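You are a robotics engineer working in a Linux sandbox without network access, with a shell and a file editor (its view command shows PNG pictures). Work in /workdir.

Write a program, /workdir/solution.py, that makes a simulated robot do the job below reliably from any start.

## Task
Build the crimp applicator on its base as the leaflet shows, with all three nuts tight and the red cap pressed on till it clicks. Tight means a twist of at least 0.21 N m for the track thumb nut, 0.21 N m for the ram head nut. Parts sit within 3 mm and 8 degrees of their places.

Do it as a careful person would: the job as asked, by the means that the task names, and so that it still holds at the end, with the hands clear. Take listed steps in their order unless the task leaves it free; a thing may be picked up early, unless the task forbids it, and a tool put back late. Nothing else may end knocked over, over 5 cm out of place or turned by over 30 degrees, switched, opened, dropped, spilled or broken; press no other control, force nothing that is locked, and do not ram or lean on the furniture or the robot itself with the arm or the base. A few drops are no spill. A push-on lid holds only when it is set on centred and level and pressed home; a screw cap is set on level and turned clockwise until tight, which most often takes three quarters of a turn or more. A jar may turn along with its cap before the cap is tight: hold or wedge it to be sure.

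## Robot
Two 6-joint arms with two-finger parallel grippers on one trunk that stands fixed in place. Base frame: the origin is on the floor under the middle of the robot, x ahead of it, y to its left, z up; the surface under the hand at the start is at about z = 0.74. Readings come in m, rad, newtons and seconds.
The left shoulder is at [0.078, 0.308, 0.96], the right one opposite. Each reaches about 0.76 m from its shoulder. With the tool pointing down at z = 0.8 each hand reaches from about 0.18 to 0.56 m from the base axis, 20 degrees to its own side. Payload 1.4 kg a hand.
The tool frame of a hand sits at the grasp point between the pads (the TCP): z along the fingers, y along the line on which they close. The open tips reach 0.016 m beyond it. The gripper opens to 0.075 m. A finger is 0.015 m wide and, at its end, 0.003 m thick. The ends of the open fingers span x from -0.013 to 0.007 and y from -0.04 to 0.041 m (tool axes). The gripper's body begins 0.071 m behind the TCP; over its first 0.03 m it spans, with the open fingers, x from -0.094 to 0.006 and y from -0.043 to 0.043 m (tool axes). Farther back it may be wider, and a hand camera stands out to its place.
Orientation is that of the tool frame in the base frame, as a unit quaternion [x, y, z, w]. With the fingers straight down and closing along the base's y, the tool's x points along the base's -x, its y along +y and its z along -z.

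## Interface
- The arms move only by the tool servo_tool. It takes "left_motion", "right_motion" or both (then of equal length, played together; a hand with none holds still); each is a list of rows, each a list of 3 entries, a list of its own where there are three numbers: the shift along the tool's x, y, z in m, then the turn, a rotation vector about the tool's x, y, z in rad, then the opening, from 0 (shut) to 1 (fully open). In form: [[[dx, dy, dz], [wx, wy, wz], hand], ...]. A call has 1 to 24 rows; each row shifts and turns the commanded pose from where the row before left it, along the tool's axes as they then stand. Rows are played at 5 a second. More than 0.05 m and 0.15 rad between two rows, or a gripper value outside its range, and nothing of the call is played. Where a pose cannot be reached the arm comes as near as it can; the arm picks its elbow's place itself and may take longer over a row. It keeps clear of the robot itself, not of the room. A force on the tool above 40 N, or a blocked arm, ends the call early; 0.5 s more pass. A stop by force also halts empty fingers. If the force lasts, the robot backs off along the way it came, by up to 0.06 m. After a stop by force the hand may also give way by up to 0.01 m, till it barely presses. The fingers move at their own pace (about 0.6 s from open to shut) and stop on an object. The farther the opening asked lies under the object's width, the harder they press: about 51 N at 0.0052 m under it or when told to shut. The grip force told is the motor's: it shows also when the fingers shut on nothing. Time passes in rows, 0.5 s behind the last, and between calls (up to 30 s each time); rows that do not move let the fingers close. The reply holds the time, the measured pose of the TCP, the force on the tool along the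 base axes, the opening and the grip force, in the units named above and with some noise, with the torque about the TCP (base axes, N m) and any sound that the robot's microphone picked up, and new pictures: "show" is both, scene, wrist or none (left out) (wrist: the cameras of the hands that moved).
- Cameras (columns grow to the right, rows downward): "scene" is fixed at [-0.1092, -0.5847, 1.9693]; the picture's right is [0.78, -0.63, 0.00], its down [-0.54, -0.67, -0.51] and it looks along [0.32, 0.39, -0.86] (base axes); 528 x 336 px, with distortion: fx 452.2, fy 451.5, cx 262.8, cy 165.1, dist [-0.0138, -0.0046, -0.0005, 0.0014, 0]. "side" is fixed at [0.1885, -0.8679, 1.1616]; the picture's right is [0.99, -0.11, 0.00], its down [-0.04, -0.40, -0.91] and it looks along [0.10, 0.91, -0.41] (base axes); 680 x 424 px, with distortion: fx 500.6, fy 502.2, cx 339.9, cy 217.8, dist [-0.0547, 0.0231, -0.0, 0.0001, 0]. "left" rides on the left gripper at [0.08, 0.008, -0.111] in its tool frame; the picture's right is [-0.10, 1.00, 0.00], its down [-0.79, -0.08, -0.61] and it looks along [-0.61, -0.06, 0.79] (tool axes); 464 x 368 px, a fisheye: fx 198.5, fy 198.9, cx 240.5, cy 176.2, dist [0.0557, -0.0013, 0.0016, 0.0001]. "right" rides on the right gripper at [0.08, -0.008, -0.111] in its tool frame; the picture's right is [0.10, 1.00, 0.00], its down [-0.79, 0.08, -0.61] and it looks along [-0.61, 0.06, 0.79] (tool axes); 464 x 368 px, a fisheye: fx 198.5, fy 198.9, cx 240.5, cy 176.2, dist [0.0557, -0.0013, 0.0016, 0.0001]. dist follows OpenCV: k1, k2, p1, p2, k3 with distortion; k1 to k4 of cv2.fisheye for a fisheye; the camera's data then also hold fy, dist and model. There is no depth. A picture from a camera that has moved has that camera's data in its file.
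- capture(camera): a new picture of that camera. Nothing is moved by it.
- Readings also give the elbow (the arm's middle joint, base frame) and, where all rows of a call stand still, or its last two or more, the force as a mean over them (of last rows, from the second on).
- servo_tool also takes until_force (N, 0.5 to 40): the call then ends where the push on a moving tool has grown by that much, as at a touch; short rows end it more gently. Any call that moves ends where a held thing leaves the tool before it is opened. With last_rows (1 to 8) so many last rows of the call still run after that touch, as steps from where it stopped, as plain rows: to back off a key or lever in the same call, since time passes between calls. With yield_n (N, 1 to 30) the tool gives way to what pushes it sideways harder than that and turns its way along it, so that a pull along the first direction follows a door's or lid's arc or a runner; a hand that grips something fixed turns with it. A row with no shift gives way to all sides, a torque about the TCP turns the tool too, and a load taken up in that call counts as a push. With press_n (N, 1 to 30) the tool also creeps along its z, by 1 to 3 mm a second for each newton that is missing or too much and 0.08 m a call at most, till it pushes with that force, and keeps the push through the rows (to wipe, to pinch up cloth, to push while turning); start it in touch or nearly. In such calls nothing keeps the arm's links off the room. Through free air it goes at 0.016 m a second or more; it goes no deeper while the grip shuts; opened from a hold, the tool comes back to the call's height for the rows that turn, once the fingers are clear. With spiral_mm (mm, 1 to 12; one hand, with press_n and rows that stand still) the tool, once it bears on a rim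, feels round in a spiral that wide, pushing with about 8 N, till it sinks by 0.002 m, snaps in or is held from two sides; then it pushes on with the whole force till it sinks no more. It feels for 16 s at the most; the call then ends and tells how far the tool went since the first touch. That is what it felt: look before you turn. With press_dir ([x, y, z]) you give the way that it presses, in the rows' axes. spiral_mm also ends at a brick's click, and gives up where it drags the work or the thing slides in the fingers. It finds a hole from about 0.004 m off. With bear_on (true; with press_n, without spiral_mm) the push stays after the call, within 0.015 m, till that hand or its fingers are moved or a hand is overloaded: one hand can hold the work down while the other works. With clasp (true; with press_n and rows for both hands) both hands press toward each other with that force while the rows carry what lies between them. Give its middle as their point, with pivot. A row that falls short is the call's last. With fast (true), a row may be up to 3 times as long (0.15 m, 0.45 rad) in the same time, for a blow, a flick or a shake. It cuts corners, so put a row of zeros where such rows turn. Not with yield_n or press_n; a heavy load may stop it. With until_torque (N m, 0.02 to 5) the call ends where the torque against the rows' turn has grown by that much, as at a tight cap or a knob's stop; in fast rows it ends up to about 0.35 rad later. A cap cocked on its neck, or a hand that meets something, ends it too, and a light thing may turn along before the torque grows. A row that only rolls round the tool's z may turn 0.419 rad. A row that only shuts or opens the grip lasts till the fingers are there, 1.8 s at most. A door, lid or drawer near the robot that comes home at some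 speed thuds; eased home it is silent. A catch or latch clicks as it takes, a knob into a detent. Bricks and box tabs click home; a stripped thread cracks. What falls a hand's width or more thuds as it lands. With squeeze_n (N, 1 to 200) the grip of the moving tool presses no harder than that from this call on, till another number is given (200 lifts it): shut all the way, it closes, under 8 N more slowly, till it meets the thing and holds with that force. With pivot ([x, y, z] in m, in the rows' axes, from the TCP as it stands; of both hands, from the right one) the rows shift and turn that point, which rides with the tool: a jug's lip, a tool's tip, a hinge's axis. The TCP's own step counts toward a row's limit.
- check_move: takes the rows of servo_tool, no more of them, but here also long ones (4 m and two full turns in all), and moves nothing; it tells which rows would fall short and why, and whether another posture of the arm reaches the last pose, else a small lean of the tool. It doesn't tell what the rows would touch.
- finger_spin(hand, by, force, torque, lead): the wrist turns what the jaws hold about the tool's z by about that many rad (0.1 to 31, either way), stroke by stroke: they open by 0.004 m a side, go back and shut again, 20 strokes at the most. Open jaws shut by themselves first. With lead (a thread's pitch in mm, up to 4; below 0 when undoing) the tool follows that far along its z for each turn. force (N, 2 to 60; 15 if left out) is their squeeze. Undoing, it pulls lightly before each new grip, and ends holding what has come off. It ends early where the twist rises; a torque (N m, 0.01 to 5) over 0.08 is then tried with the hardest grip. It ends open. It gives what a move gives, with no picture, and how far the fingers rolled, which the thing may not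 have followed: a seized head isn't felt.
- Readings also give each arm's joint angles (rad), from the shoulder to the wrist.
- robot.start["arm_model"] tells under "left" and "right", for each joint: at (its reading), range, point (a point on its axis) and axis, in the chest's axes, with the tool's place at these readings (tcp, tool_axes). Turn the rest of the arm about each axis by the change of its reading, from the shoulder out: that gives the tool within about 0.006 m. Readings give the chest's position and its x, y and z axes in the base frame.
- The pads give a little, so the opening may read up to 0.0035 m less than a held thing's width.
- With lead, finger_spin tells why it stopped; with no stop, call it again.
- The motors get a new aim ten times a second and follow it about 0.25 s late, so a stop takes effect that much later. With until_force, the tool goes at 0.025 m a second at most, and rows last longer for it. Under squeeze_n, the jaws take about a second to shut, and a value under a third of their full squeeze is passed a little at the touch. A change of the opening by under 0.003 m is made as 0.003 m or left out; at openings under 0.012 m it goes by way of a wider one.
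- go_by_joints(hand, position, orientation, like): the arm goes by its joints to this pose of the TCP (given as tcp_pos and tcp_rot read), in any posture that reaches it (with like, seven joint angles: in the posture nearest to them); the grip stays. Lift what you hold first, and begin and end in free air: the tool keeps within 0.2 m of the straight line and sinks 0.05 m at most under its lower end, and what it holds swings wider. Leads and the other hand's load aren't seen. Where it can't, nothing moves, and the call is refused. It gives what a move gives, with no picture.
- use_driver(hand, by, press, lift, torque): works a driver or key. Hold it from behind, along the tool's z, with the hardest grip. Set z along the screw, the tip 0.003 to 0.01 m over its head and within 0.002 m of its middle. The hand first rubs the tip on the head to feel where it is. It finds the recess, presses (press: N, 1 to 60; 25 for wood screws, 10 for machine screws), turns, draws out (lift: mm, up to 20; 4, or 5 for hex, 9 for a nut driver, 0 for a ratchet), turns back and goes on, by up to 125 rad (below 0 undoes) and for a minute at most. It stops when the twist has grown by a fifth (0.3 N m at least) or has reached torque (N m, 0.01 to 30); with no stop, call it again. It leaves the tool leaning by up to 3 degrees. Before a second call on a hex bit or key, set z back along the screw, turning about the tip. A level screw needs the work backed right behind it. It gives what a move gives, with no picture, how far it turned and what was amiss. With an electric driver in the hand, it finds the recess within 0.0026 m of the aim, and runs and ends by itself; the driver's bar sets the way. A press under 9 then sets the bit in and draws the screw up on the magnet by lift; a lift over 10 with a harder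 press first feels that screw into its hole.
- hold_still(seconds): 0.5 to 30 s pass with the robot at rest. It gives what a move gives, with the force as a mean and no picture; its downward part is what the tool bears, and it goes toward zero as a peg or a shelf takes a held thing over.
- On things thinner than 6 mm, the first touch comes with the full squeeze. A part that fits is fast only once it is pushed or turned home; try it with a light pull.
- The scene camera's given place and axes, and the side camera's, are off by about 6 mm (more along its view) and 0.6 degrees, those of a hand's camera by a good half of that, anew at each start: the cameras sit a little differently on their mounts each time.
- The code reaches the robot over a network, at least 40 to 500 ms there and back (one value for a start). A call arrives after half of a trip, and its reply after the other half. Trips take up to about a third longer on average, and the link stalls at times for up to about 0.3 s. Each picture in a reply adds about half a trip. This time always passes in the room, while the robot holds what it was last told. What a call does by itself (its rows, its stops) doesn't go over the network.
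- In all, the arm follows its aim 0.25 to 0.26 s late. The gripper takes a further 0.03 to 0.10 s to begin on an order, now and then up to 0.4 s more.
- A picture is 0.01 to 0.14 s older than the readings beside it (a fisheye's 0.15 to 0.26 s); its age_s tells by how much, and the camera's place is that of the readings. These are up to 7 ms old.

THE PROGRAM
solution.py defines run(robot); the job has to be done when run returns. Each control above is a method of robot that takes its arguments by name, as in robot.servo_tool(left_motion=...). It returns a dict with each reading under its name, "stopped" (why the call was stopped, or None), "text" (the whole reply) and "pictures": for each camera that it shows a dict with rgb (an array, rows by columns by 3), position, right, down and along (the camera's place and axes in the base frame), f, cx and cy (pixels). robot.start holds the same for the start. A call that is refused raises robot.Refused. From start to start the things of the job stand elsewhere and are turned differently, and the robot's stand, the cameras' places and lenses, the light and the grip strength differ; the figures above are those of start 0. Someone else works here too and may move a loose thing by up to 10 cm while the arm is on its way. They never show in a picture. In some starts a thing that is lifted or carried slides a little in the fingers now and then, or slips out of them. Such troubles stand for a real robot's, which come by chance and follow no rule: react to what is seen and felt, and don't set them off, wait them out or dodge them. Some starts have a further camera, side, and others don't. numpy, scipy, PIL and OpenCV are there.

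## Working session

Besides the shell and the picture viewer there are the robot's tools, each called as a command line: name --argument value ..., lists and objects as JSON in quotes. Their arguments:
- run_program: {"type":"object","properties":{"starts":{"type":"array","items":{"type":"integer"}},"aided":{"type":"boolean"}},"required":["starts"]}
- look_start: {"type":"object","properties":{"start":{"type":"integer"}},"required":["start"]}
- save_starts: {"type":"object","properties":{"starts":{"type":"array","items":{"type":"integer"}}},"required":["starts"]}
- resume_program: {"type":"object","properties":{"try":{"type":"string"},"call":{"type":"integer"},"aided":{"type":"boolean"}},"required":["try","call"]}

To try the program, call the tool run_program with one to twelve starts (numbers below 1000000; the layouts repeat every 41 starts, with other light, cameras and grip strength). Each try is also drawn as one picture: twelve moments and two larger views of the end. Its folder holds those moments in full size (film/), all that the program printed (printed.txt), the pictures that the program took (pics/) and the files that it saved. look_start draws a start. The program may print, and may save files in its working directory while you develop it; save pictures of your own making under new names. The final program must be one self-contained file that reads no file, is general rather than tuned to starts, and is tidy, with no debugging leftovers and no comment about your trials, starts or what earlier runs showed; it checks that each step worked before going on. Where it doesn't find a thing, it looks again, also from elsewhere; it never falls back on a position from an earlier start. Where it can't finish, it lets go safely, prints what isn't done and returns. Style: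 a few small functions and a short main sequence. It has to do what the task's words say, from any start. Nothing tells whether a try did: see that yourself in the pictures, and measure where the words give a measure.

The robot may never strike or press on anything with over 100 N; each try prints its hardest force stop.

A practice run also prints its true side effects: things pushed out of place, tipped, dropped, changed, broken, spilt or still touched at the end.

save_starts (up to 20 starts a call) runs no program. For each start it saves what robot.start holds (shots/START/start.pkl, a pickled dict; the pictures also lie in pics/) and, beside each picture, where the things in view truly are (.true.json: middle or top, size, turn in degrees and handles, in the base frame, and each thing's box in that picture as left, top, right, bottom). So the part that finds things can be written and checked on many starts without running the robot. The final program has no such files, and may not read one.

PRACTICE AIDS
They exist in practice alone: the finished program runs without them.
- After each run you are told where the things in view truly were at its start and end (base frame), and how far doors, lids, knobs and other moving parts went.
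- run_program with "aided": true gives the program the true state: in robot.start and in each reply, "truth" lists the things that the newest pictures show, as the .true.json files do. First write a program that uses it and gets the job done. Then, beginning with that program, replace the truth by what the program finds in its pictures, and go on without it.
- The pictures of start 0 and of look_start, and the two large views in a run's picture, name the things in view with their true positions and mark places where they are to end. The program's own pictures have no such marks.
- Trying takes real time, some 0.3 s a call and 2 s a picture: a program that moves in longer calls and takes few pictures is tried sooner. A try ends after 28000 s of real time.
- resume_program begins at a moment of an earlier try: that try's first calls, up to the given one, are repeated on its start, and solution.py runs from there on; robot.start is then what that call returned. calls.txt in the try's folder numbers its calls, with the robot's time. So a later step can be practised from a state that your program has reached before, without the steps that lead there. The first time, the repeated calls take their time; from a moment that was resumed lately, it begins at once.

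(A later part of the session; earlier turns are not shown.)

run_program --starts '[33]' --aided true

```text
start 33: the program ran to its end; ended at 77 s after 58 calls; force stops 0; side effects: none; picture: runs/012_start33/film.png
truly, at the start (base frame, m): applicator base middle [0.535, 0.02, 0.778], turned -90.0 degrees; track spacer middle [0.341, 0.25, 0.752], turned -158.0 degrees; drag washer middle [0.445, 0.26, 0.752], turned -90.0 degrees; track spacer middle [0.553, 0.15, 0.75], turned 6.0 degrees; drag washer middle [0.547, 0.437, 0.749], turned -33.0 degrees; feed track middle [0.342, 0.343, 0.752], turned 124.0 degrees; strip guide middle [0.46, 0.355, 0.752], turned -90.0 degrees; pivot bush middle [0.664, 0.095, 0.746], turned 163.0 degrees; feed lever middle [0.597, 0.322, 0.753], turned -119.0 degrees; applicator ram middle [0.469, -0.189, 0.761], turned -166.0 degrees; wire anvil middle [0.455, -0.249, 0.761], turned -136.0 degrees; wire crimper middle [0.577, -0.265, 0.779], turned -90.0 degrees; insulation anvil middle [0.471, -0.332, 0.761], turned 102.0 degrees; insulation crimper middle [0.577, -0.335, 0.779], turned -90.0 degrees; wire dial middle [0.346, -0.173, 0.752], turned -139.0 degrees; insulation dial middle [0.366, -0.26, 0.753], turned 133.0 degrees
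truly, at the end (base frame, m): applicator base middle [0.535, 0.02, 0.778], turned -90.0 degrees; track spacer middle [0.341, 0.25, 0.752], turned -158.0 degrees; drag washer middle [0.445, 0.26, 0.752], turned -90.0 degrees; track spacer middle [0.553, 0.15, 0.75], turned 6.0 degrees; drag washer middle [0.547, 0.437, 0.749], turned -33.0 degrees; feed track middle [0.342, 0.343, 0.752], turned 124.0 degrees; strip guide middle [0.46, 0.355, 0.752], turned -90.0 degrees; pivot bush middle [0.664, 0.095, 0.746], turned 163.0 degrees; feed lever middle [0.597, 0.322, 0.753], turned -119.0 degrees; applicator ram middle [0.469, -0.189, 0.761], turned -166.0 degrees; wire anvil middle [0.455, -0.249, 0.761], turned -136.0 degrees; wire crimper middle [0.577, -0.265, 0.779], turned -90.0 degrees; insulation anvil middle [0.471, -0.332, 0.761], turned 102.0 degrees; insulation crimper middle [0.577, -0.335, 0.779], turned -90.0 degrees; wire dial middle [0.346, -0.173, 0.752], turned -139.0 degrees; insulation dial middle [0.366, -0.26, 0.753], turned 133.0 degrees
```

```bash
cd /workdir; cut -c1-150 runs/012_start33/out.txt
```

```text
same servo e [-1.51 -0.32 -1.06] dq [0.04 0.08 0.04 0.25 0.02 0.29] lag [ 0.16  0.72  0.36 -0.55  0.28 -0.04] 5.7
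same servo e [-1.42 -0.51 -1.18] dq [0.05 0.05 0.13 0.13 0.09 0.21] lag [ 0.15  0.75  0.27 -0.43  0.21  0.04] 9.2
same servo e [-1.27 -0.61 -2.07] dq [-0.11  0.06  0.39 -0.29 -0.33 -0.  ] lag [ 0.31  0.74  0.01 -0.01  0.63  0.25] 12.6
same servo e [-1.7  -0.68 -2.3 ] dq [0.03 0.26 0.02 0.25 0.01 0.1 ] lag [ 0.17  0.54  0.38 -0.55  0.29  0.15] 16.1
same joints e [1.02 0.41 1.6 ] dq [-0.06 -0.26  0.14 -0.32 -0.11 -0.01] lag [0.26 1.06 0.26 0.02 0.41 0.26] 18.1
same joints e [1.55 0.4  1.44] dq [-0.02 -0.33  0.38 -0.76  0.07 -0.1 ] lag [0.22 1.13 0.02 0.46 0.23 0.35] 20.2
same joints e [ 1.16 -0.1   0.5 ] dq [-0.02  0.04 -0.17 -0.01  0.16 -0.01] lag [ 0.22  0.76  0.57 -0.29  0.14  0.26] 22.4
same joints e [1.13 0.71 1.46] dq [ 0.07 -0.17  0.02 -0.25  0.16 -0.02] lag [ 0.13  0.97  0.38 -0.05  0.14  0.27] 24.5
time_s: 24.5
left_tcp_pos: [0.274, 0.4464, 1.0183]
left_tcp_rot: [-0.002, 1.0, 0.006, 0.0]
left_wrist_force: [-0.3, -0.5, 0.5]
left_ft_torque: [0.01, 0.0, 0.0]
left_width: 0.075
left_grasp_force: 0.0
left_joint angles: [-0.51, 0.098, 0.0, 1.571, 1.468, 1.581, -0.506]
left_elbow: [0.1001, 0.322, 1.2229]
right_tcp_pos: [0.4511, -0.0793, 0.8215]
right_tcp_rot: [-0.212, 0.952, 0.047, 0.215]
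right_wrist_force: [0.3, 0.3, 1.0]
right_ft_torque: [0.01, 0.01, 0.0]
right_width: 0.038
right_grasp_force: 0.1
right_joint angles: [0.52, 0.585, 0.0, 1.735, 0.38, 1.609, 0.075]
right_elbow: [0.2042, -0.218, 1.1801]
chest position: [-0.0001, 0.0, 0.96]
chest axes: [[1.0, 0.0, 0.0], [0.0, 1.0, 0.0], [0.0, 0.0, 1.0]]
creep joints e [1.05 0.51 1.39] dq [ 0.02 -0.15 -0.02 -0.17  0.08 -0.04] lag [ 0.22  0.99  0.46 -0.17  0.26  0.33] 25.6
creep joints e [-0.25  0.08 -1.42] dq [ 0.09  0.13  0.14 -0.26  0.18 -0.01] lag [ 0.19  0.75  0.34 -0.12  0.2   0.34] 26.6
creep joints e [-0.29  0.01 -1.52] dq [ 0.05  0.14  0.14 -0.25  0.07 -0.02] lag [ 0.27  0.78  0.38 -0.17  0.35  0.39] 27.6
creep joints e [-0.33 -0.05 -2.57] dq [ 0.08  0.29  0.17 -0.35  0.18 -0.01] lag [ 0.28  0.67  0.39 -0.11  0.28  0.42] 28.6
creep joints e [-1.32 -0.19 -3.22] dq [ 0.13  0.24  0.39 -0.44  0.19 -0.01] lag [ 0.27  0.76  0.21 -0.06  0.31  0.46] 29.6
creep joints e [-2.48  0.6  -4.19] dq [ 0.28  0.26  0.6  -0.62  0.17  0.12] lag [0.16 0.78 0.04 0.08 0.37 0.37] 30.6
creep joints e [-2.52  0.51 -4.3 ] dq [ 0.27  0.27  0.6  -0.6   0.17  0.09] lag [0.21 0.81 0.08 0.02 0.41 0.44] 31.6
creep joints e [-4.15 -0.2  -7.59] dq [ 0.31  0.7   0.59 -0.43  0.32  0.49] lag [ 0.21  0.42  0.13 -0.19  0.3   0.08] 32.6
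creep joints e [-4.12 -0.18 -7.57] dq [ 0.31  0.69  0.6  -0.44  0.3   0.49] lag [ 0.25  0.47  0.16 -0.22  0.36  0.12] 33.6
creep joints e [-4.12 -0.09 -7.48] dq [ 0.32  0.68  0.6  -0.44  0.3   0.5 ] lag [ 0.28  0.52  0.2  -0.26  0.4   0.15] 34.7
back joints e [-3.72 -1.41 -5.65] dq [0.06 0.5  0.38 0.07 0.   0.21] lag [ 0.1  -0.94 -0.42 -0.13  0.06 -0.1 ] 35.7
back joints e [-3.3  -1.13 -5.42] dq [0.09 0.53 0.28 0.08 0.07 0.21] lag [ 0.01 -1.03 -0.38 -0.08 -0.07 -0.16] 36.8
back joints e [-1.93 -0.59 -3.63] dq [0.05 0.41 0.1  0.07 0.05 0.2 ] lag [-0.01 -0.97 -0.26 -0.01 -0.11 -0.21] 37.8
back joints e [-1.42 -0.74 -3.11] dq [ 0.01  0.44 -0.09  0.26  0.06  0.18] lag [-0.03 -1.06 -0.13 -0.14 -0.18 -0.25] 38.8
back joints e [-1.33 -0.74 -3.01] dq [ 0.01  0.43 -0.1   0.26  0.06  0.18] lag [-0.09 -1.11 -0.18 -0.08 -0.24 -0.31] 39.8
back joints e [-0.91 -0.67 -2.21] dq [-0.01  0.43 -0.3   0.47  0.05  0.13] lag [-0.13 -1.17 -0.04 -0.23 -0.29 -0.32] 40.8
back joints e [-1.04 -0.52 -1.26] dq [ 0.02  0.32 -0.37  0.65  0.07  0.13] lag [-0.22 -1.12 -0.03 -0.35 -0.37 -0.38] 41.8
back joints e [1.66 0.17 2.71] dq [-0.06 -0.14 -0.42  0.34 -0.   -0.29] lag [-0.2  -0.72 -0.04  0.02 -0.36 -0.02] 42.8
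back joints e [1.33 0.04 2.45] dq [-0.1  -0.11 -0.43  0.43 -0.13 -0.28] lag [-0.22 -0.81 -0.09 -0.01 -0.29 -0.09] 43.9
back joints e [ 1.19 -0.31  2.43] dq [-0.12 -0.09 -0.47  0.55 -0.11 -0.29] lag [-0.26 -0.89 -0.11 -0.07 -0.37 -0.14] 44.9
nudge0 e [ 0.3   0.13 -0.97] dq [ 0.11 -0.02  0.37 -0.62  0.34  0.16] lag [ 0.09  0.82  0.03  0.32 -0.04  0.09] 45.9
nudge0 e [-0.8  -1.47 -2.12] dq [-0.13  0.32 -0.12  0.34 -0.04  0.05] lag [-0.07  0.5  -0.28 -0.04 -0.26 -0.3 ] 46.9
nudge0 e [-0.7  -0.03 -0.34] dq [ 0.03  0.18 -0.32  0.53 -0.03  0.03] lag [ 0.07 -0.98  0.35 -0.21 -0.16 -0.08] 48.0
nudge0 e [-0.07 -0.52  0.18] dq [-0.06 -0.04 -0.01  0.11 -0.03 -0.06] lag [-0.01 -0.94  0.36 -0.31 -0.16 -0.02] 49.0
nudge1 e [ 0.63 -0.35 -0.35] dq [-0.1   0.15 -0.18  0.09 -0.11 -0.15] lag [ 0.17 -1.1   0.54 -0.4   0.06  0.23] 50.0
nudge1 e [0.43 0.28 0.62] dq [-0.03 -0.   -0.14  0.09 -0.11 -0.13] lag [ 0.2  -1.09  0.68 -0.5   0.18  0.36] 51.0
nudge1 e [-2.93 -0.76 -3.44] dq [ 0.1   0.05  0.71 -0.41  0.06  0.26] lag [ 0.1  -0.35 -0.03 -0.09  0.12  0.09] 52.0
nudge1 e [ 0.17 -0.47  0.8 ] dq [-0.06 -0.07 -0.11  0.23 -0.   -0.03] lag [ 0.05 -1.02 -0.17 -0.27 -0.26 -0.26] 53.1
nudge2 e [ 0.73 -0.09  0.05] dq [-0.01  0.06 -0.09 -0.04  0.13 -0.05] lag [ 0.1  -0.32  0.06 -0.05 -0.01  0.14] 54.2
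nudge2 e [0.95 0.29 1.16] dq [-0.   -0.08 -0.1  -0.04  0.01 -0.23] lag [ 0.08 -0.94  0.16 -0.16 -0.27  0.12] 55.2
nudge2 e [0.89 0.11 0.27] dq [-0.07  0.01 -0.04 -0.15 -0.09 -0.12] lag [ 0.14  0.49  0.2  -0.05 -0.04  0.26] 56.2
nudge2 e [0.82 0.61 0.72] dq [ 0.03 -0.05 -0.04 -0.16  0.01 -0.14] lag [ 0.07 -0.17  0.25 -0.11 -0.02  0.4 ] 57.3
nudge3 e [-0.01  0.61 -0.3 ] dq [ 0.05  0.01  0.09 -0.21  0.03  0.34] lag [ 0.    0.48 -0.26  0.1  -0.16  0.06] 58.3
nudge3 e [-0.24  0.5   0.44] dq [ 0.05 -0.07  0.01  0.02 -0.09 -0.08] lag [-0.04 -0.16 -0.27  0.08 -0.02 -0.18] 59.4
nudge3 e [-0.39 -0.38 -0.07] dq [-0.06 -0.05  0.08  0.04 -0.14 -0.07] lag [ 0.02  0.53 -0.08 -0.    0.13  0.13] 60.4
nudge3 e [-0.36 -0.29  0.04] dq [ 0.06 -0.06  0.08  0.02  0.17 -0.06] lag [ 0.01  0.59 -0.34  0.03 -0.05 -0.03] 61.4
still e [-0.2  -0.79 -0.15] dq [ 0.04 -0.04  0.08  0.04  0.29 -0.07] lag [ 0.03  0.56 -0.35  0.02 -0.16 -0.02] 62.7
still e [-0.15 -0.66 -0.15] dq [ 0.05 -0.01  0.03  0.07  0.28 -0.07] lag [ 0.02  0.54 -0.29 -0.02 -0.16 -0.03] 64.0
still e [-0.15 -0.66 -0.15] dq [ 0.05 -0.01  0.03  0.07  0.28 -0.07] lag [ 0.02  0.54 -0.29 -0.02 -0.16 -0.03] 65.5
still e [-0.08 -0.59 -0.22] dq [ 0.05  0.01  0.01  0.06  0.28 -0.06] lag [ 0.02  0.52 -0.28 -0.   -0.16 -0.03] 71.3
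still e [-0.08 -0.5  -0.21] dq [ 0.06  0.02  0.01  0.05  0.28 -0.06] lag [ 0.01  0.51 -0.27 -0.   -0.15 -0.03] 77.2
```

```bash
cd /workdir
cat > src/a_geometry.py <<'E'
"""Builds the crimp applicator with two soft arms that see through their hand cameras."""
import itertools
from dataclasses import dataclass, field
from functools import cached_property, lru_cache

import cv2
import numpy as np
from scipy.optimize import least_squares
from scipy.spatial import ConvexHull
from scipy.spatial.transform import Rotation

MM = 1e-3
DEG = np.pi / 180
UP = np.array([0.0, 0.0, 1.0])
TABLE_Z = 0.74


class Trouble(Exception):
    """A step did not work out; it may be tried again."""


# ---------------------------------------------------------------- poses (4 x 4 matrices, or arrays of them)

def pose(position=(0, 0, 0), rotation=np.eye(3)):
    position, rotation = np.asarray(position, float), np.asarray(rotation, float)
    matrix = np.tile(np.eye(4), np.broadcast_shapes(position.shape[:-1], rotation.shape[:-2]) + (1, 1))
    matrix[..., :3, :3], matrix[..., :3, 3] = rotation, position
    return matrix


def shift(x=0.0, y=0.0, z=0.0):
    return pose(np.stack(np.broadcast_arrays(x, y, z), -1))


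def turn(axis, angle):
    angle = np.asarray(angle, float)
    i, j = {"x": (1, 2), "y": (2, 0), "z": (0, 1)}[axis]
    matrix = np.tile(np.eye(4), angle.shape + (1, 1))
    matrix[..., i, i] = matrix[..., j, j] = np.cos(angle)
    matrix[..., j, i], matrix[..., i, j] = np.sin(angle), -np.sin(angle)
    return matrix


def products(*sets):
    """All products of one pose from each set."""
    result = np.eye(4)[None]
    for poses in sets:
        result = (result[:, None] @ np.reshape(poses, (1, -1, 4, 4))).reshape(-1, 4, 4)
    return result


def inverse(matrix):
    return np.linalg.inv(matrix)


def carry(matrix, points):
    origin = matrix[..., None, :3, 3] if matrix.ndim > 2 else matrix[:3, 3]
    return points @ np.swapaxes(matrix[..., :3, :3], -1, -2) + origin


def nudged(matrix, step):
    """The pose after a shift and a turn about its own origin, both along the outer axes."""
    step = np.asarray(step, float)
    return pose(matrix[..., :3, 3] + step[..., :3], Rotation.from_rotvec(step[..., 3:]).as_matrix() @ matrix[..., :3, :3])


def gap(to, start):
    """The step that nudges one pose to another."""
    twist = Rotation.from_matrix(to[..., :3, :3] @ np.swapaxes(start[..., :3, :3], -1, -2)).as_rotvec()
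    return np.concatenate([to[..., :3, 3] - start[..., :3, 3], twist], -1)


def raised(matrix, height):
    return shift(z=height) @ matrix


def norm(vectors):
    return np.linalg.norm(vectors, axis=-1)


def unit(vectors):
    return vectors / (norm(vectors)[..., None] + 1e-12)


def angle_between(a, b):
    return np.arccos(np.clip(np.sum(unit(a) * unit(b), -1), -1, 1))


def heading(matrix):
    return np.arctan2(matrix[1, 0], matrix[0, 0])


def spread(millimetres, degrees):
    """Standard deviations of a pose."""
    return np.r_[np.broadcast_to(millimetres, 3) * MM, np.broadcast_to(degrees, 3) * DEG]


# ---------------------------------------------------------------- shapes (given in mm)

class Shape:
    """A rigid thing as convex solids, with points along the edges that a camera can see."""
    SPACING = 2.0 * MM
    FACES = 14

    def __init__(self):
        self.planes = np.zeros((0, self.FACES, 4))
        self.corners, self.rods, self.colours, self.creases = [], [], [], []
        self.points, self.tangents = np.zeros((0, 3)), np.zeros((0, 3))

    def add_edge(self, points, tangents):
        self.points = np.vstack([self.points, points])
        self.tangents = np.vstack([self.tangents, unit(tangents)])
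        return self

    def line(self, *corners):
        corners = np.array(corners, float) * MM
        for a, b in zip(corners, corners[1:]):
            steps = norm(b - a) / self.SPACING
            count = max(1, round(min(steps, 2 * np.sqrt(steps) + 3)))
            along = (np.arange(count)[:, None] + 0.75) / (count + 0.5)
            self.add_edge(a + along * (b - a), np.tile(b - a, (count, 1)))
        return self

    def circle(self, x, y, radius, z):
        angles = np.linspace(0, 2 * np.pi, max(10, round(2 * np.pi * radius * MM / self.SPACING)), endpoint=False)
        cos, sin = np.cos(angles), np.sin(angles)
        points = np.c_[x + radius * cos, y + radius * sin, np.full(len(cos), z)] * MM
        return self.add_edge(points, np.c_[-sin, cos, 0 * cos])

    def slot(self, x, y, size_x, size_y, z):
        signs = ((-1, -1), (1, -1), (1, 1), (-1, 1), (-1, -1))
        return self.line(*[(x + a * size_x / 2, y + b * size_y / 2, z) for a, b in signs])

    def solid(self, corners, colour=None, edges=True):
        corners = np.array(corners, float)
        hull = ConvexHull(corners)
        planes = hull.equations[np.unique(hull.equations.round(3) + 0.0, axis=0, return_index=True)[1]]
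        padded = np.tile([0, 0, 0, -1.0], (self.FACES, 1))
        padded[:len(planes)] = planes * [1, 1, 1, MM]
        self.planes = np.concatenate([self.planes, padded[None]])
        self.corners.append(corners * MM)
        self.colours.append(colour)
        for face, others in enumerate(hull.neighbors):
            for other in others[others > face]:
                if hull.equations[face, :3] @ hull.equations[other, :3] < 0.98:
                    ends = corners[np.intersect1d(hull.simplices[face], hull.simplices[other])]
                    self.creases.append(ends * MM)
                    if edges:
                        self.line(*ends)
        return self

    def box(self, xs, ys, zs, colour=None, edges=True):
        return self.solid(list(itertools.product(xs, ys, zs)), colour, edges)

    def rod(self, x, y, radius, zs, colour=None, bore=0):
        angles = np.arange(12) * np.pi / 6
        self.solid([(x + radius * np.cos(a), y + radius * np.sin(a), z) for a in angles for z in zs], colour, False)
        self.rods.append(np.array([x, y, radius, *zs]) * MM)
        for z in zs:
            self.circle(x, y, radius, z)
            if bore:
                self.circle(x, y, bore, z)
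        return self

    @cached_property
    def vertices(self):
        return np.vstack(self.corners)

    @cached_property
    def bounds(self):
        return np.array([self.vertices.min(0), self.vertices.max(0)])

    @cached_property
    def probes(self):
        """Points all along the solids' edges, for telling whether two things touch."""
        points = np.vstack([np.linspace(a, b, 2 + int(norm(b - a) / (5 * MM))) for a, b in self.creases])
        return points[np.unique(np.round(points / (2 * MM)), axis=0, return_index=True)[1]]

    def outline(self, eye):
        """Edge points and tangents, with the flanks of the round solids as seen from the eye."""
        points, tangents = [self.points], [self.tangents]
        for x, y, radius, low, high in self.rods:
            offset = eye[:2] - (x, y)
            if norm(offset) > 1.5 * radius:
                count = max(2, round((high - low) / self.SPACING))
                heights = low + (np.arange(count) + 0.5) * (high - low) / count
                for side in (-1, 1):
                    angle = np.arctan2(offset[1], offset[0]) + side * np.arccos(radius / norm(offset))
                    flank = (x + radius * np.cos(angle), y + radius * np.sin(angle))
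                    points.append(np.c_[np.tile(flank, (count, 1)), heights])
                    tangents.append(np.tile(UP, (count, 1)))
        return np.vstack(points), np.vstack(tangents)


def placed_planes(things):
    """The faces of all solids of the given (shape, pose) pairs in the room."""
    return np.concatenate([shape.planes @ inverse(at) for shape, at in things] + [np.zeros((0, Shape.FACES, 4))])


def ray_entries(eye, points, planes, slack=0.0):
    """For each solid and each ray from the eye to a point: the share of the way at which it enters, or inf."""
    start = (planes[..., :3] @ eye + planes[..., 3] + slack).astype(np.float32)[..., None]
    rate = planes[..., :3].astype(np.float32) @ (points - eye).astype(np.float32).T
    with np.errstate(divide="ignore", invalid="ignore"):
        share = -start / rate
    enter = np.where(rate < 0, share, 0).max(1)
    leave = np.where(rate >= 0, share, np.inf).min(1)
    return np.where(enter < leave, enter, np.inf)


def hidden(eye, points, planes, slack=0.25 * MM):
    return (ray_entries(eye, points, planes, slack) < 1).any(0)
E
cat > src/c_hand.py <<'E'


# ---------------------------------------------------------------- the robot's build

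OPENING = 0.075
FINGER_TIP = 15.5 * MM
# Cross sections of a finger: z, x of its far and near edge, y of its inner and outer face.
FINGER = np.array([(15.5, -3.0, 5.7, -0.6, 3.05), (-12, -28.8, 6.2, 0.9, 7.6),
                   (-38, -55, 6.7, 2.3, 17.9), (-52.7, -95, 6.9, 3.1, 23.7), (-63.4, -95, 7.1, 3.7, 24.2)])
UPPER_ARM, FOREARM, WRIST, ELBOW_BEND, SHOULDER_OFFSET = 0.264, 0.2522, 0.074, 0.2402, 0.02
WRIST_TO_TCP = shift(0.044, 0, 0.1663)
JOINT_LOW = np.array([-1.6, -1.0, 0.42, -1.48, -1.48, -2.0])
JOINT_HIGH = np.array([1.6, 1.9, 2.9, 1.48, 1.48, 2.0])
FINGERS_DOWN = turn("y", np.pi)


@lru_cache(None)
def hand_shape(millimetres_open):
    hand = Shape()
    for side in (1, -1):
        sections = [[(x, side * (millimetres_open / 2 + y), z) for x in (far, near) for y in (inner, outer)]
                    for z, far, near, inner, outer in FINGER]
        for lower, upper in zip(sections, sections[1:]):
            hand.solid(lower + upper, edges=False)
            hand.line(lower[3], upper[3])
        hand.line(sections[0][2], sections[3][2]).line(sections[0][0], sections[1][0], sections[2][0])
    half = max(46, millimetres_open / 2 + 24)
    hand.box((-97, 9), (-half, half), (-73, -60), edges=False).box((-100, 8), (-46, 46), (-92, -73), edges=False)
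    hand.box((-106, -10), (-38, 38), (-215, -92), edges=False)
    return hand


@lru_cache(None)
def hand_with_camera(millimetres_open):
    hand = Shape()
    for corners in hand_shape(millimetres_open).corners:
        hand.solid(corners / MM, edges=False)
    return hand.box((-10, 75), (-14, 14), (-126, -110), edges=False).box((70, 103), (-22, 22), (-136, -101), edges=False)


def shoulder(sign):
    return np.array([0.06, -0.3 * sign, 0.96])


def forward(sign, joints):
    """The hand's pose for the joint angles: swing, shoulder, elbow, wrist pitch, wrist yaw, roll."""
    swing, lift, elbow, pitch, yaw, roll = np.moveaxis(joints, -1, 0)
    slopes = np.stack([lift, lift + elbow - ELBOW_BEND, lift + elbow + pitch], -1)
    lengths = (UPPER_ARM, FOREARM, WRIST)
    wrist = shift(SHOULDER_OFFSET + np.sin(slopes) @ lengths, 0, np.cos(slopes) @ lengths)
    return (pose(shoulder(sign)) @ turn("z", swing) @ wrist @ turn("y", slopes[..., 2])
            @ turn("x", yaw) @ turn("z", roll) @ WRIST_TO_TCP)


def backward(sign, hands):
    """The joint angles for the hand's pose; NaN where it is out of reach."""
    wrist = hands @ inverse(WRIST_TO_TCP)
    x, y, z = np.moveaxis(wrist[..., :3, 3] - shoulder(sign), -1, 0)
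    swing = np.arctan2(y, x)
    axes = turn("z", -swing) @ wrist
    slope = np.arctan2(axes[..., 0, 2], axes[..., 2, 2]) % (2 * np.pi)
    out, up = np.hypot(x, y) - SHOULDER_OFFSET - WRIST * np.sin(slope), z - WRIST * np.cos(slope)
    with np.errstate(invalid="ignore"):
        bend = np.arccos((out ** 2 + up ** 2 - UPPER_ARM ** 2 - FOREARM ** 2) / (2 * UPPER_ARM * FOREARM))
    lift = np.arctan2(out, up) - np.arctan2(FOREARM * np.sin(bend), UPPER_ARM + FOREARM * np.cos(bend))
    return np.stack([swing, lift, bend + ELBOW_BEND, slope - lift - bend - ELBOW_BEND,
                     np.arcsin(np.clip(-axes[..., 1, 2], -1, 1)), np.arctan2(axes[..., 1, 0], axes[..., 1, 1])], -1)


def joint_room(joints):
    """How far the joints are from their ends, in rad; negative where the posture can't be had."""
    return np.nan_to_num(np.minimum(joints - JOINT_LOW, JOINT_HIGH - joints).min(-1), nan=-1)


def jacobian(sign, joints):
    return gap(forward(sign, joints + 1e-6 * np.eye(6)), forward(sign, joints)).T / 1e-6


def weight_levers(sign, joints):
    """Roughly the torques that the arm's own weight puts on its joints, in N m."""
    _, lift, elbow, pitch, yaw, _ = np.moveaxis(joints, -1, 0)
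    slope = lift + elbow + pitch
    on_wrist = (0.65 + 0.6 * np.cos(yaw)) * np.sin(slope)
    on_elbow = on_wrist + 5.0 * np.sin(lift + elbow - ELBOW_BEND)
    on_yaw = 0.6 * np.sin(yaw) * np.cos(slope)
    return np.stack([0 * lift, on_elbow + 8.2 * np.sin(lift), on_elbow, on_wrist, on_yaw, 0 * lift], -1)
E
cat > src/d_vision.py <<'E'


# ---------------------------------------------------------------- pictures and edge fitting

VIEW_ERROR = spread(0.3, 0.1)
PIXEL_ERROR = 0.6
FINE, MEDIUM, WIDE = (2, 2, 1.5, 1.5, 1.5), (4, 3, 3, 2, 2, 1.5, 1.5, 1.5), (7, 6, 5, 4, 3, 3, 2, 2, 1.5, 1.5, 1.5)


def sample(image, pixels):
    flat = pixels.astype(np.float32).reshape(len(pixels), -1, 2)
    return cv2.remap(image, flat, None, cv2.INTER_LINEAR).reshape(pixels.shape[:-1] + image.shape[2:])


def camera_pose(picture):
    u, _, v = np.linalg.svd(np.array([picture["right"], picture["down"], picture["along"]], float).T)
    return pose(picture["position"], u @ v)


class View:
    """A fisheye picture, the camera's pose, and the things that ride in front of it."""

    def __init__(self, picture, at, riders=()):
        self.image = cv2.GaussianBlur(picture["rgb"].astype(np.float32), (0, 0), 0.6)
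        self.focal, self.centre = np.array([picture["f"], picture["fy"]]), np.array([picture["cx"], picture["cy"]])
        self.lens = np.r_[np.ravel(picture["dist"])[::-1], 1]
        self.at, self.riders = at, list(riders)

    @property
    def eye(self):
        return self.at[:3, 3]

    def project(self, points):
        local = (points - self.eye) @ self.at[:3, :3]
        radius = np.hypot(local[..., 0], local[..., 1]) + 1e-12
        angle = np.arctan2(radius, local[..., 2])
        return local[..., :2] * (angle * np.polyval(self.lens, angle ** 2) / radius)[..., None] * self.focal + self.centre

    def within(self, pixels):
        size = np.array(self.image.shape[1::-1])
        return (norm(pixels - self.centre) < 1.08 * self.focal[0]) & ((pixels > 4) & (pixels < size - 5)).all(-1)

    def visible(self, shape, at, others=()):
        """The shape's edge points and tangents that this view shows, in the shape's frame."""
        points, tangents = shape.outline(carry(inverse(at), self.eye))
        placed = carry(at, points)
        shown = self.within(self.project(placed))
        shown &= np.abs(np.sum(tangents @ at[:3, :3].T * unit(placed - self.eye), 1)) < 0.95
        shown[shown] = ~hidden(self.eye, placed[shown], placed_planes([(shape, at)]))
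        others = [thing for thing in others if self.may_hide(thing, shape, at)]
        riders = [thing for thing in self.riders if thing[0] is not shape]
        for things, slack in ((others, 0.25 * MM), (riders, -0.4 * MM)):
            shown[shown] = ~hidden(self.eye, placed[shown], placed_planes(things), slack)
        return points[shown], tangents[shown]

    def may_hide(self, thing, shape, at):
        rays = [carry(place, each.bounds.mean(0)) - self.eye for each, place in (thing, (shape, at))]
        radii = [norm(np.ptp(each.bounds, axis=0)) / 2 for each in (thing[0], shape)]
        return angle_between(*rays) < np.arcsin(np.minimum(radii / norm(np.array(rays)), 1)).sum()

    def edge_frames(self, points, tangents):
        pixels = self.project(points)
        along = unit(self.project(points + 1e-4 * tangents) - pixels)
        return pixels, along, np.c_[-along[:, 1], along[:, 0]]

    def match(self, points, tangents, reach):
        """For each edge point: its pixel, normal, the way to the picture's edge along it, and a weight."""
        pixels, along, normals = self.edge_frames(points, tangents)
        offsets = np.arange(-np.ceil(2 * reach) - 2, np.ceil(2 * reach) + 2.1) / 2
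        grid = (pixels[:, None, None] + offsets[:, None, None] * normals[:, None, None]
                + np.array([-1.0, 0, 1])[:, None] * along[:, None, None])
        profile = sample(self.image, grid).mean(2)
        slope, offsets = norm(profile[:, 2:] - profile[:, :-2]) / np.sqrt(3), offsets[1:-1]
        inner = slope[:, 1:-1]
        merit = ((inner >= slope[:, 2:]) & (inner > slope[:, :-2])) * np.minimum(inner, 12 + 0.2 * inner)
        merit = merit * np.exp(-0.5 * (offsets[1:-1] / (0.7 * reach)) ** 2)
        rows, best = np.arange(len(points)), merit.argmax(1) + 1
        before, peak, after = slope[rows, best - 1], slope[rows, best], slope[rows, best + 1]
        found = merit.max(1) > 0
        ways = found * (offsets[best] + 0.25 * (before - after) / np.minimum(before - 2 * peak + after, -1e-6))
        return pixels, normals, ways, found * peak ** 2 / (peak ** 2 + 36) / (1 + (ways / (0.25 * reach)) ** 2)

    def pull(self, points, tangents, origin, reach):
        """The normal equations for nudging edge points onto the picture's edges, and their weights."""
        pixels, normals, ways, weights = self.match(points, tangents, reach)
        moved = self.project(points + 1e-5 * np.eye(3)[:, None]) - pixels
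        rates = np.sum(moved * normals, -1).T / 1e-5
        rates = np.c_[rates, np.cross(points - origin, rates)]
        weighted = rates.T * weights / PIXEL_ERROR ** 2
        return weighted @ rates, weighted @ ways, weights

    @cached_property
    def gradient(self):
        grey = cv2.GaussianBlur(self.image, (0, 0), 1.0).mean(2)
        return np.dstack([cv2.Sobel(grey, -1, 1, 0), cv2.Sobel(grey, -1, 0, 1)]) / 8

    def slid(self, shape, at, radius, others=(), twists=(-2, 0, 2)):
        """The pose, slid and turned across the picture to where its edges agree best."""
        points, tangents = self.visible(shape, at, others)
        if len(points) < 10:
            return at
        points, tangents = points[::1 + len(points) // 250], tangents[::1 + len(points) // 250]
        centre = carry(at, points.mean(0))
        steps = np.stack(np.meshgrid(*[np.arange(-radius, radius + 1.0)] * 2), -1).reshape(-1, 2)
        rates = (self.project(centre + 1e-4 * np.eye(3)) - self.project(centre)).T / 1e-4
        choices = []
        for twist in twists:
            turned = nudged(pose(centre), np.r_[0, 0, 0, unit(centre - self.eye) * twist * DEG]) @ pose(-centre) @ at
            pixels, along, normals = self.edge_frames(carry(turned, points), tangents @ turned[:3, :3].T)
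            slopes = sample(self.gradient, pixels[:, None] + steps)
            across, lengthwise = (np.abs(slopes @ way[:, :, None].astype(np.float32))[..., 0] for way in (normals, along))
            scores = ((across - lengthwise) / (np.hypot(across, lengthwise) + 3)).mean(0)
            choices.append((scores.max(), pose(np.linalg.pinv(rates) @ steps[scores.argmax()]) @ turned))
        return max(choices, key=lambda choice: choice[0])[1]


@dataclass
class Fit:
    at: np.ndarray
    information: np.ndarray
    support: float
    count: int


def fit(shape, guess, views, doubt, others=(), reaches=MEDIUM, start=None, view_error=VIEW_ERROR):
    """The pose that puts the shape's edges on those of the pictures; each camera may be a little off."""
    prior = np.diag(doubt ** -2.0) if doubt.ndim == 1 else doubt
    at = guess if start is None else start
    seen_at, edges = [at] * len(views), [None] * len(views)
    for number, reach in enumerate(reaches):
        total, pull, parts, weights = np.zeros((6, 6)), prior @ gap(guess, at), {}, [np.zeros(0)]
        for i, view in enumerate(views):
            if number % 3 == 0:
                edges[i] = view.visible(shape, seen_at[i], others)
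            points, tangents = edges[i]
            if len(points) > 3:
                stiffness, force, weight = view.pull(carry(seen_at[i], points), tangents @ seen_at[i][:3, :3].T,
                                                     seen_at[i][:3, 3], reach)
                lever = np.eye(6)
                lever[:3, 3:] = np.cross(np.eye(3), at[:3, 3] - view.eye).T
                error = lever * view_error ** 2 @ lever.T
                give, apart = inverse(np.eye(6) + stiffness @ error), gap(seen_at[i], at)
                total += give @ stiffness
                pull += give @ (force + stiffness @ apart)
                parts[i] = error @ give, stiffness, force + stiffness @ apart
                weights.append(weight)
        step = np.linalg.solve(total + prior, pull)
        at = nudged(at, step)
        seen_at = [nudged(at, parts[i][0] @ (parts[i][2] - parts[i][1] @ step)) if i in parts else at
                   for i in range(len(views))]
    weights = np.concatenate(weights)
    return Fit(at, total, weights.sum() / max(len(weights), 1), len(weights))
E
```

```text
(no output)
```

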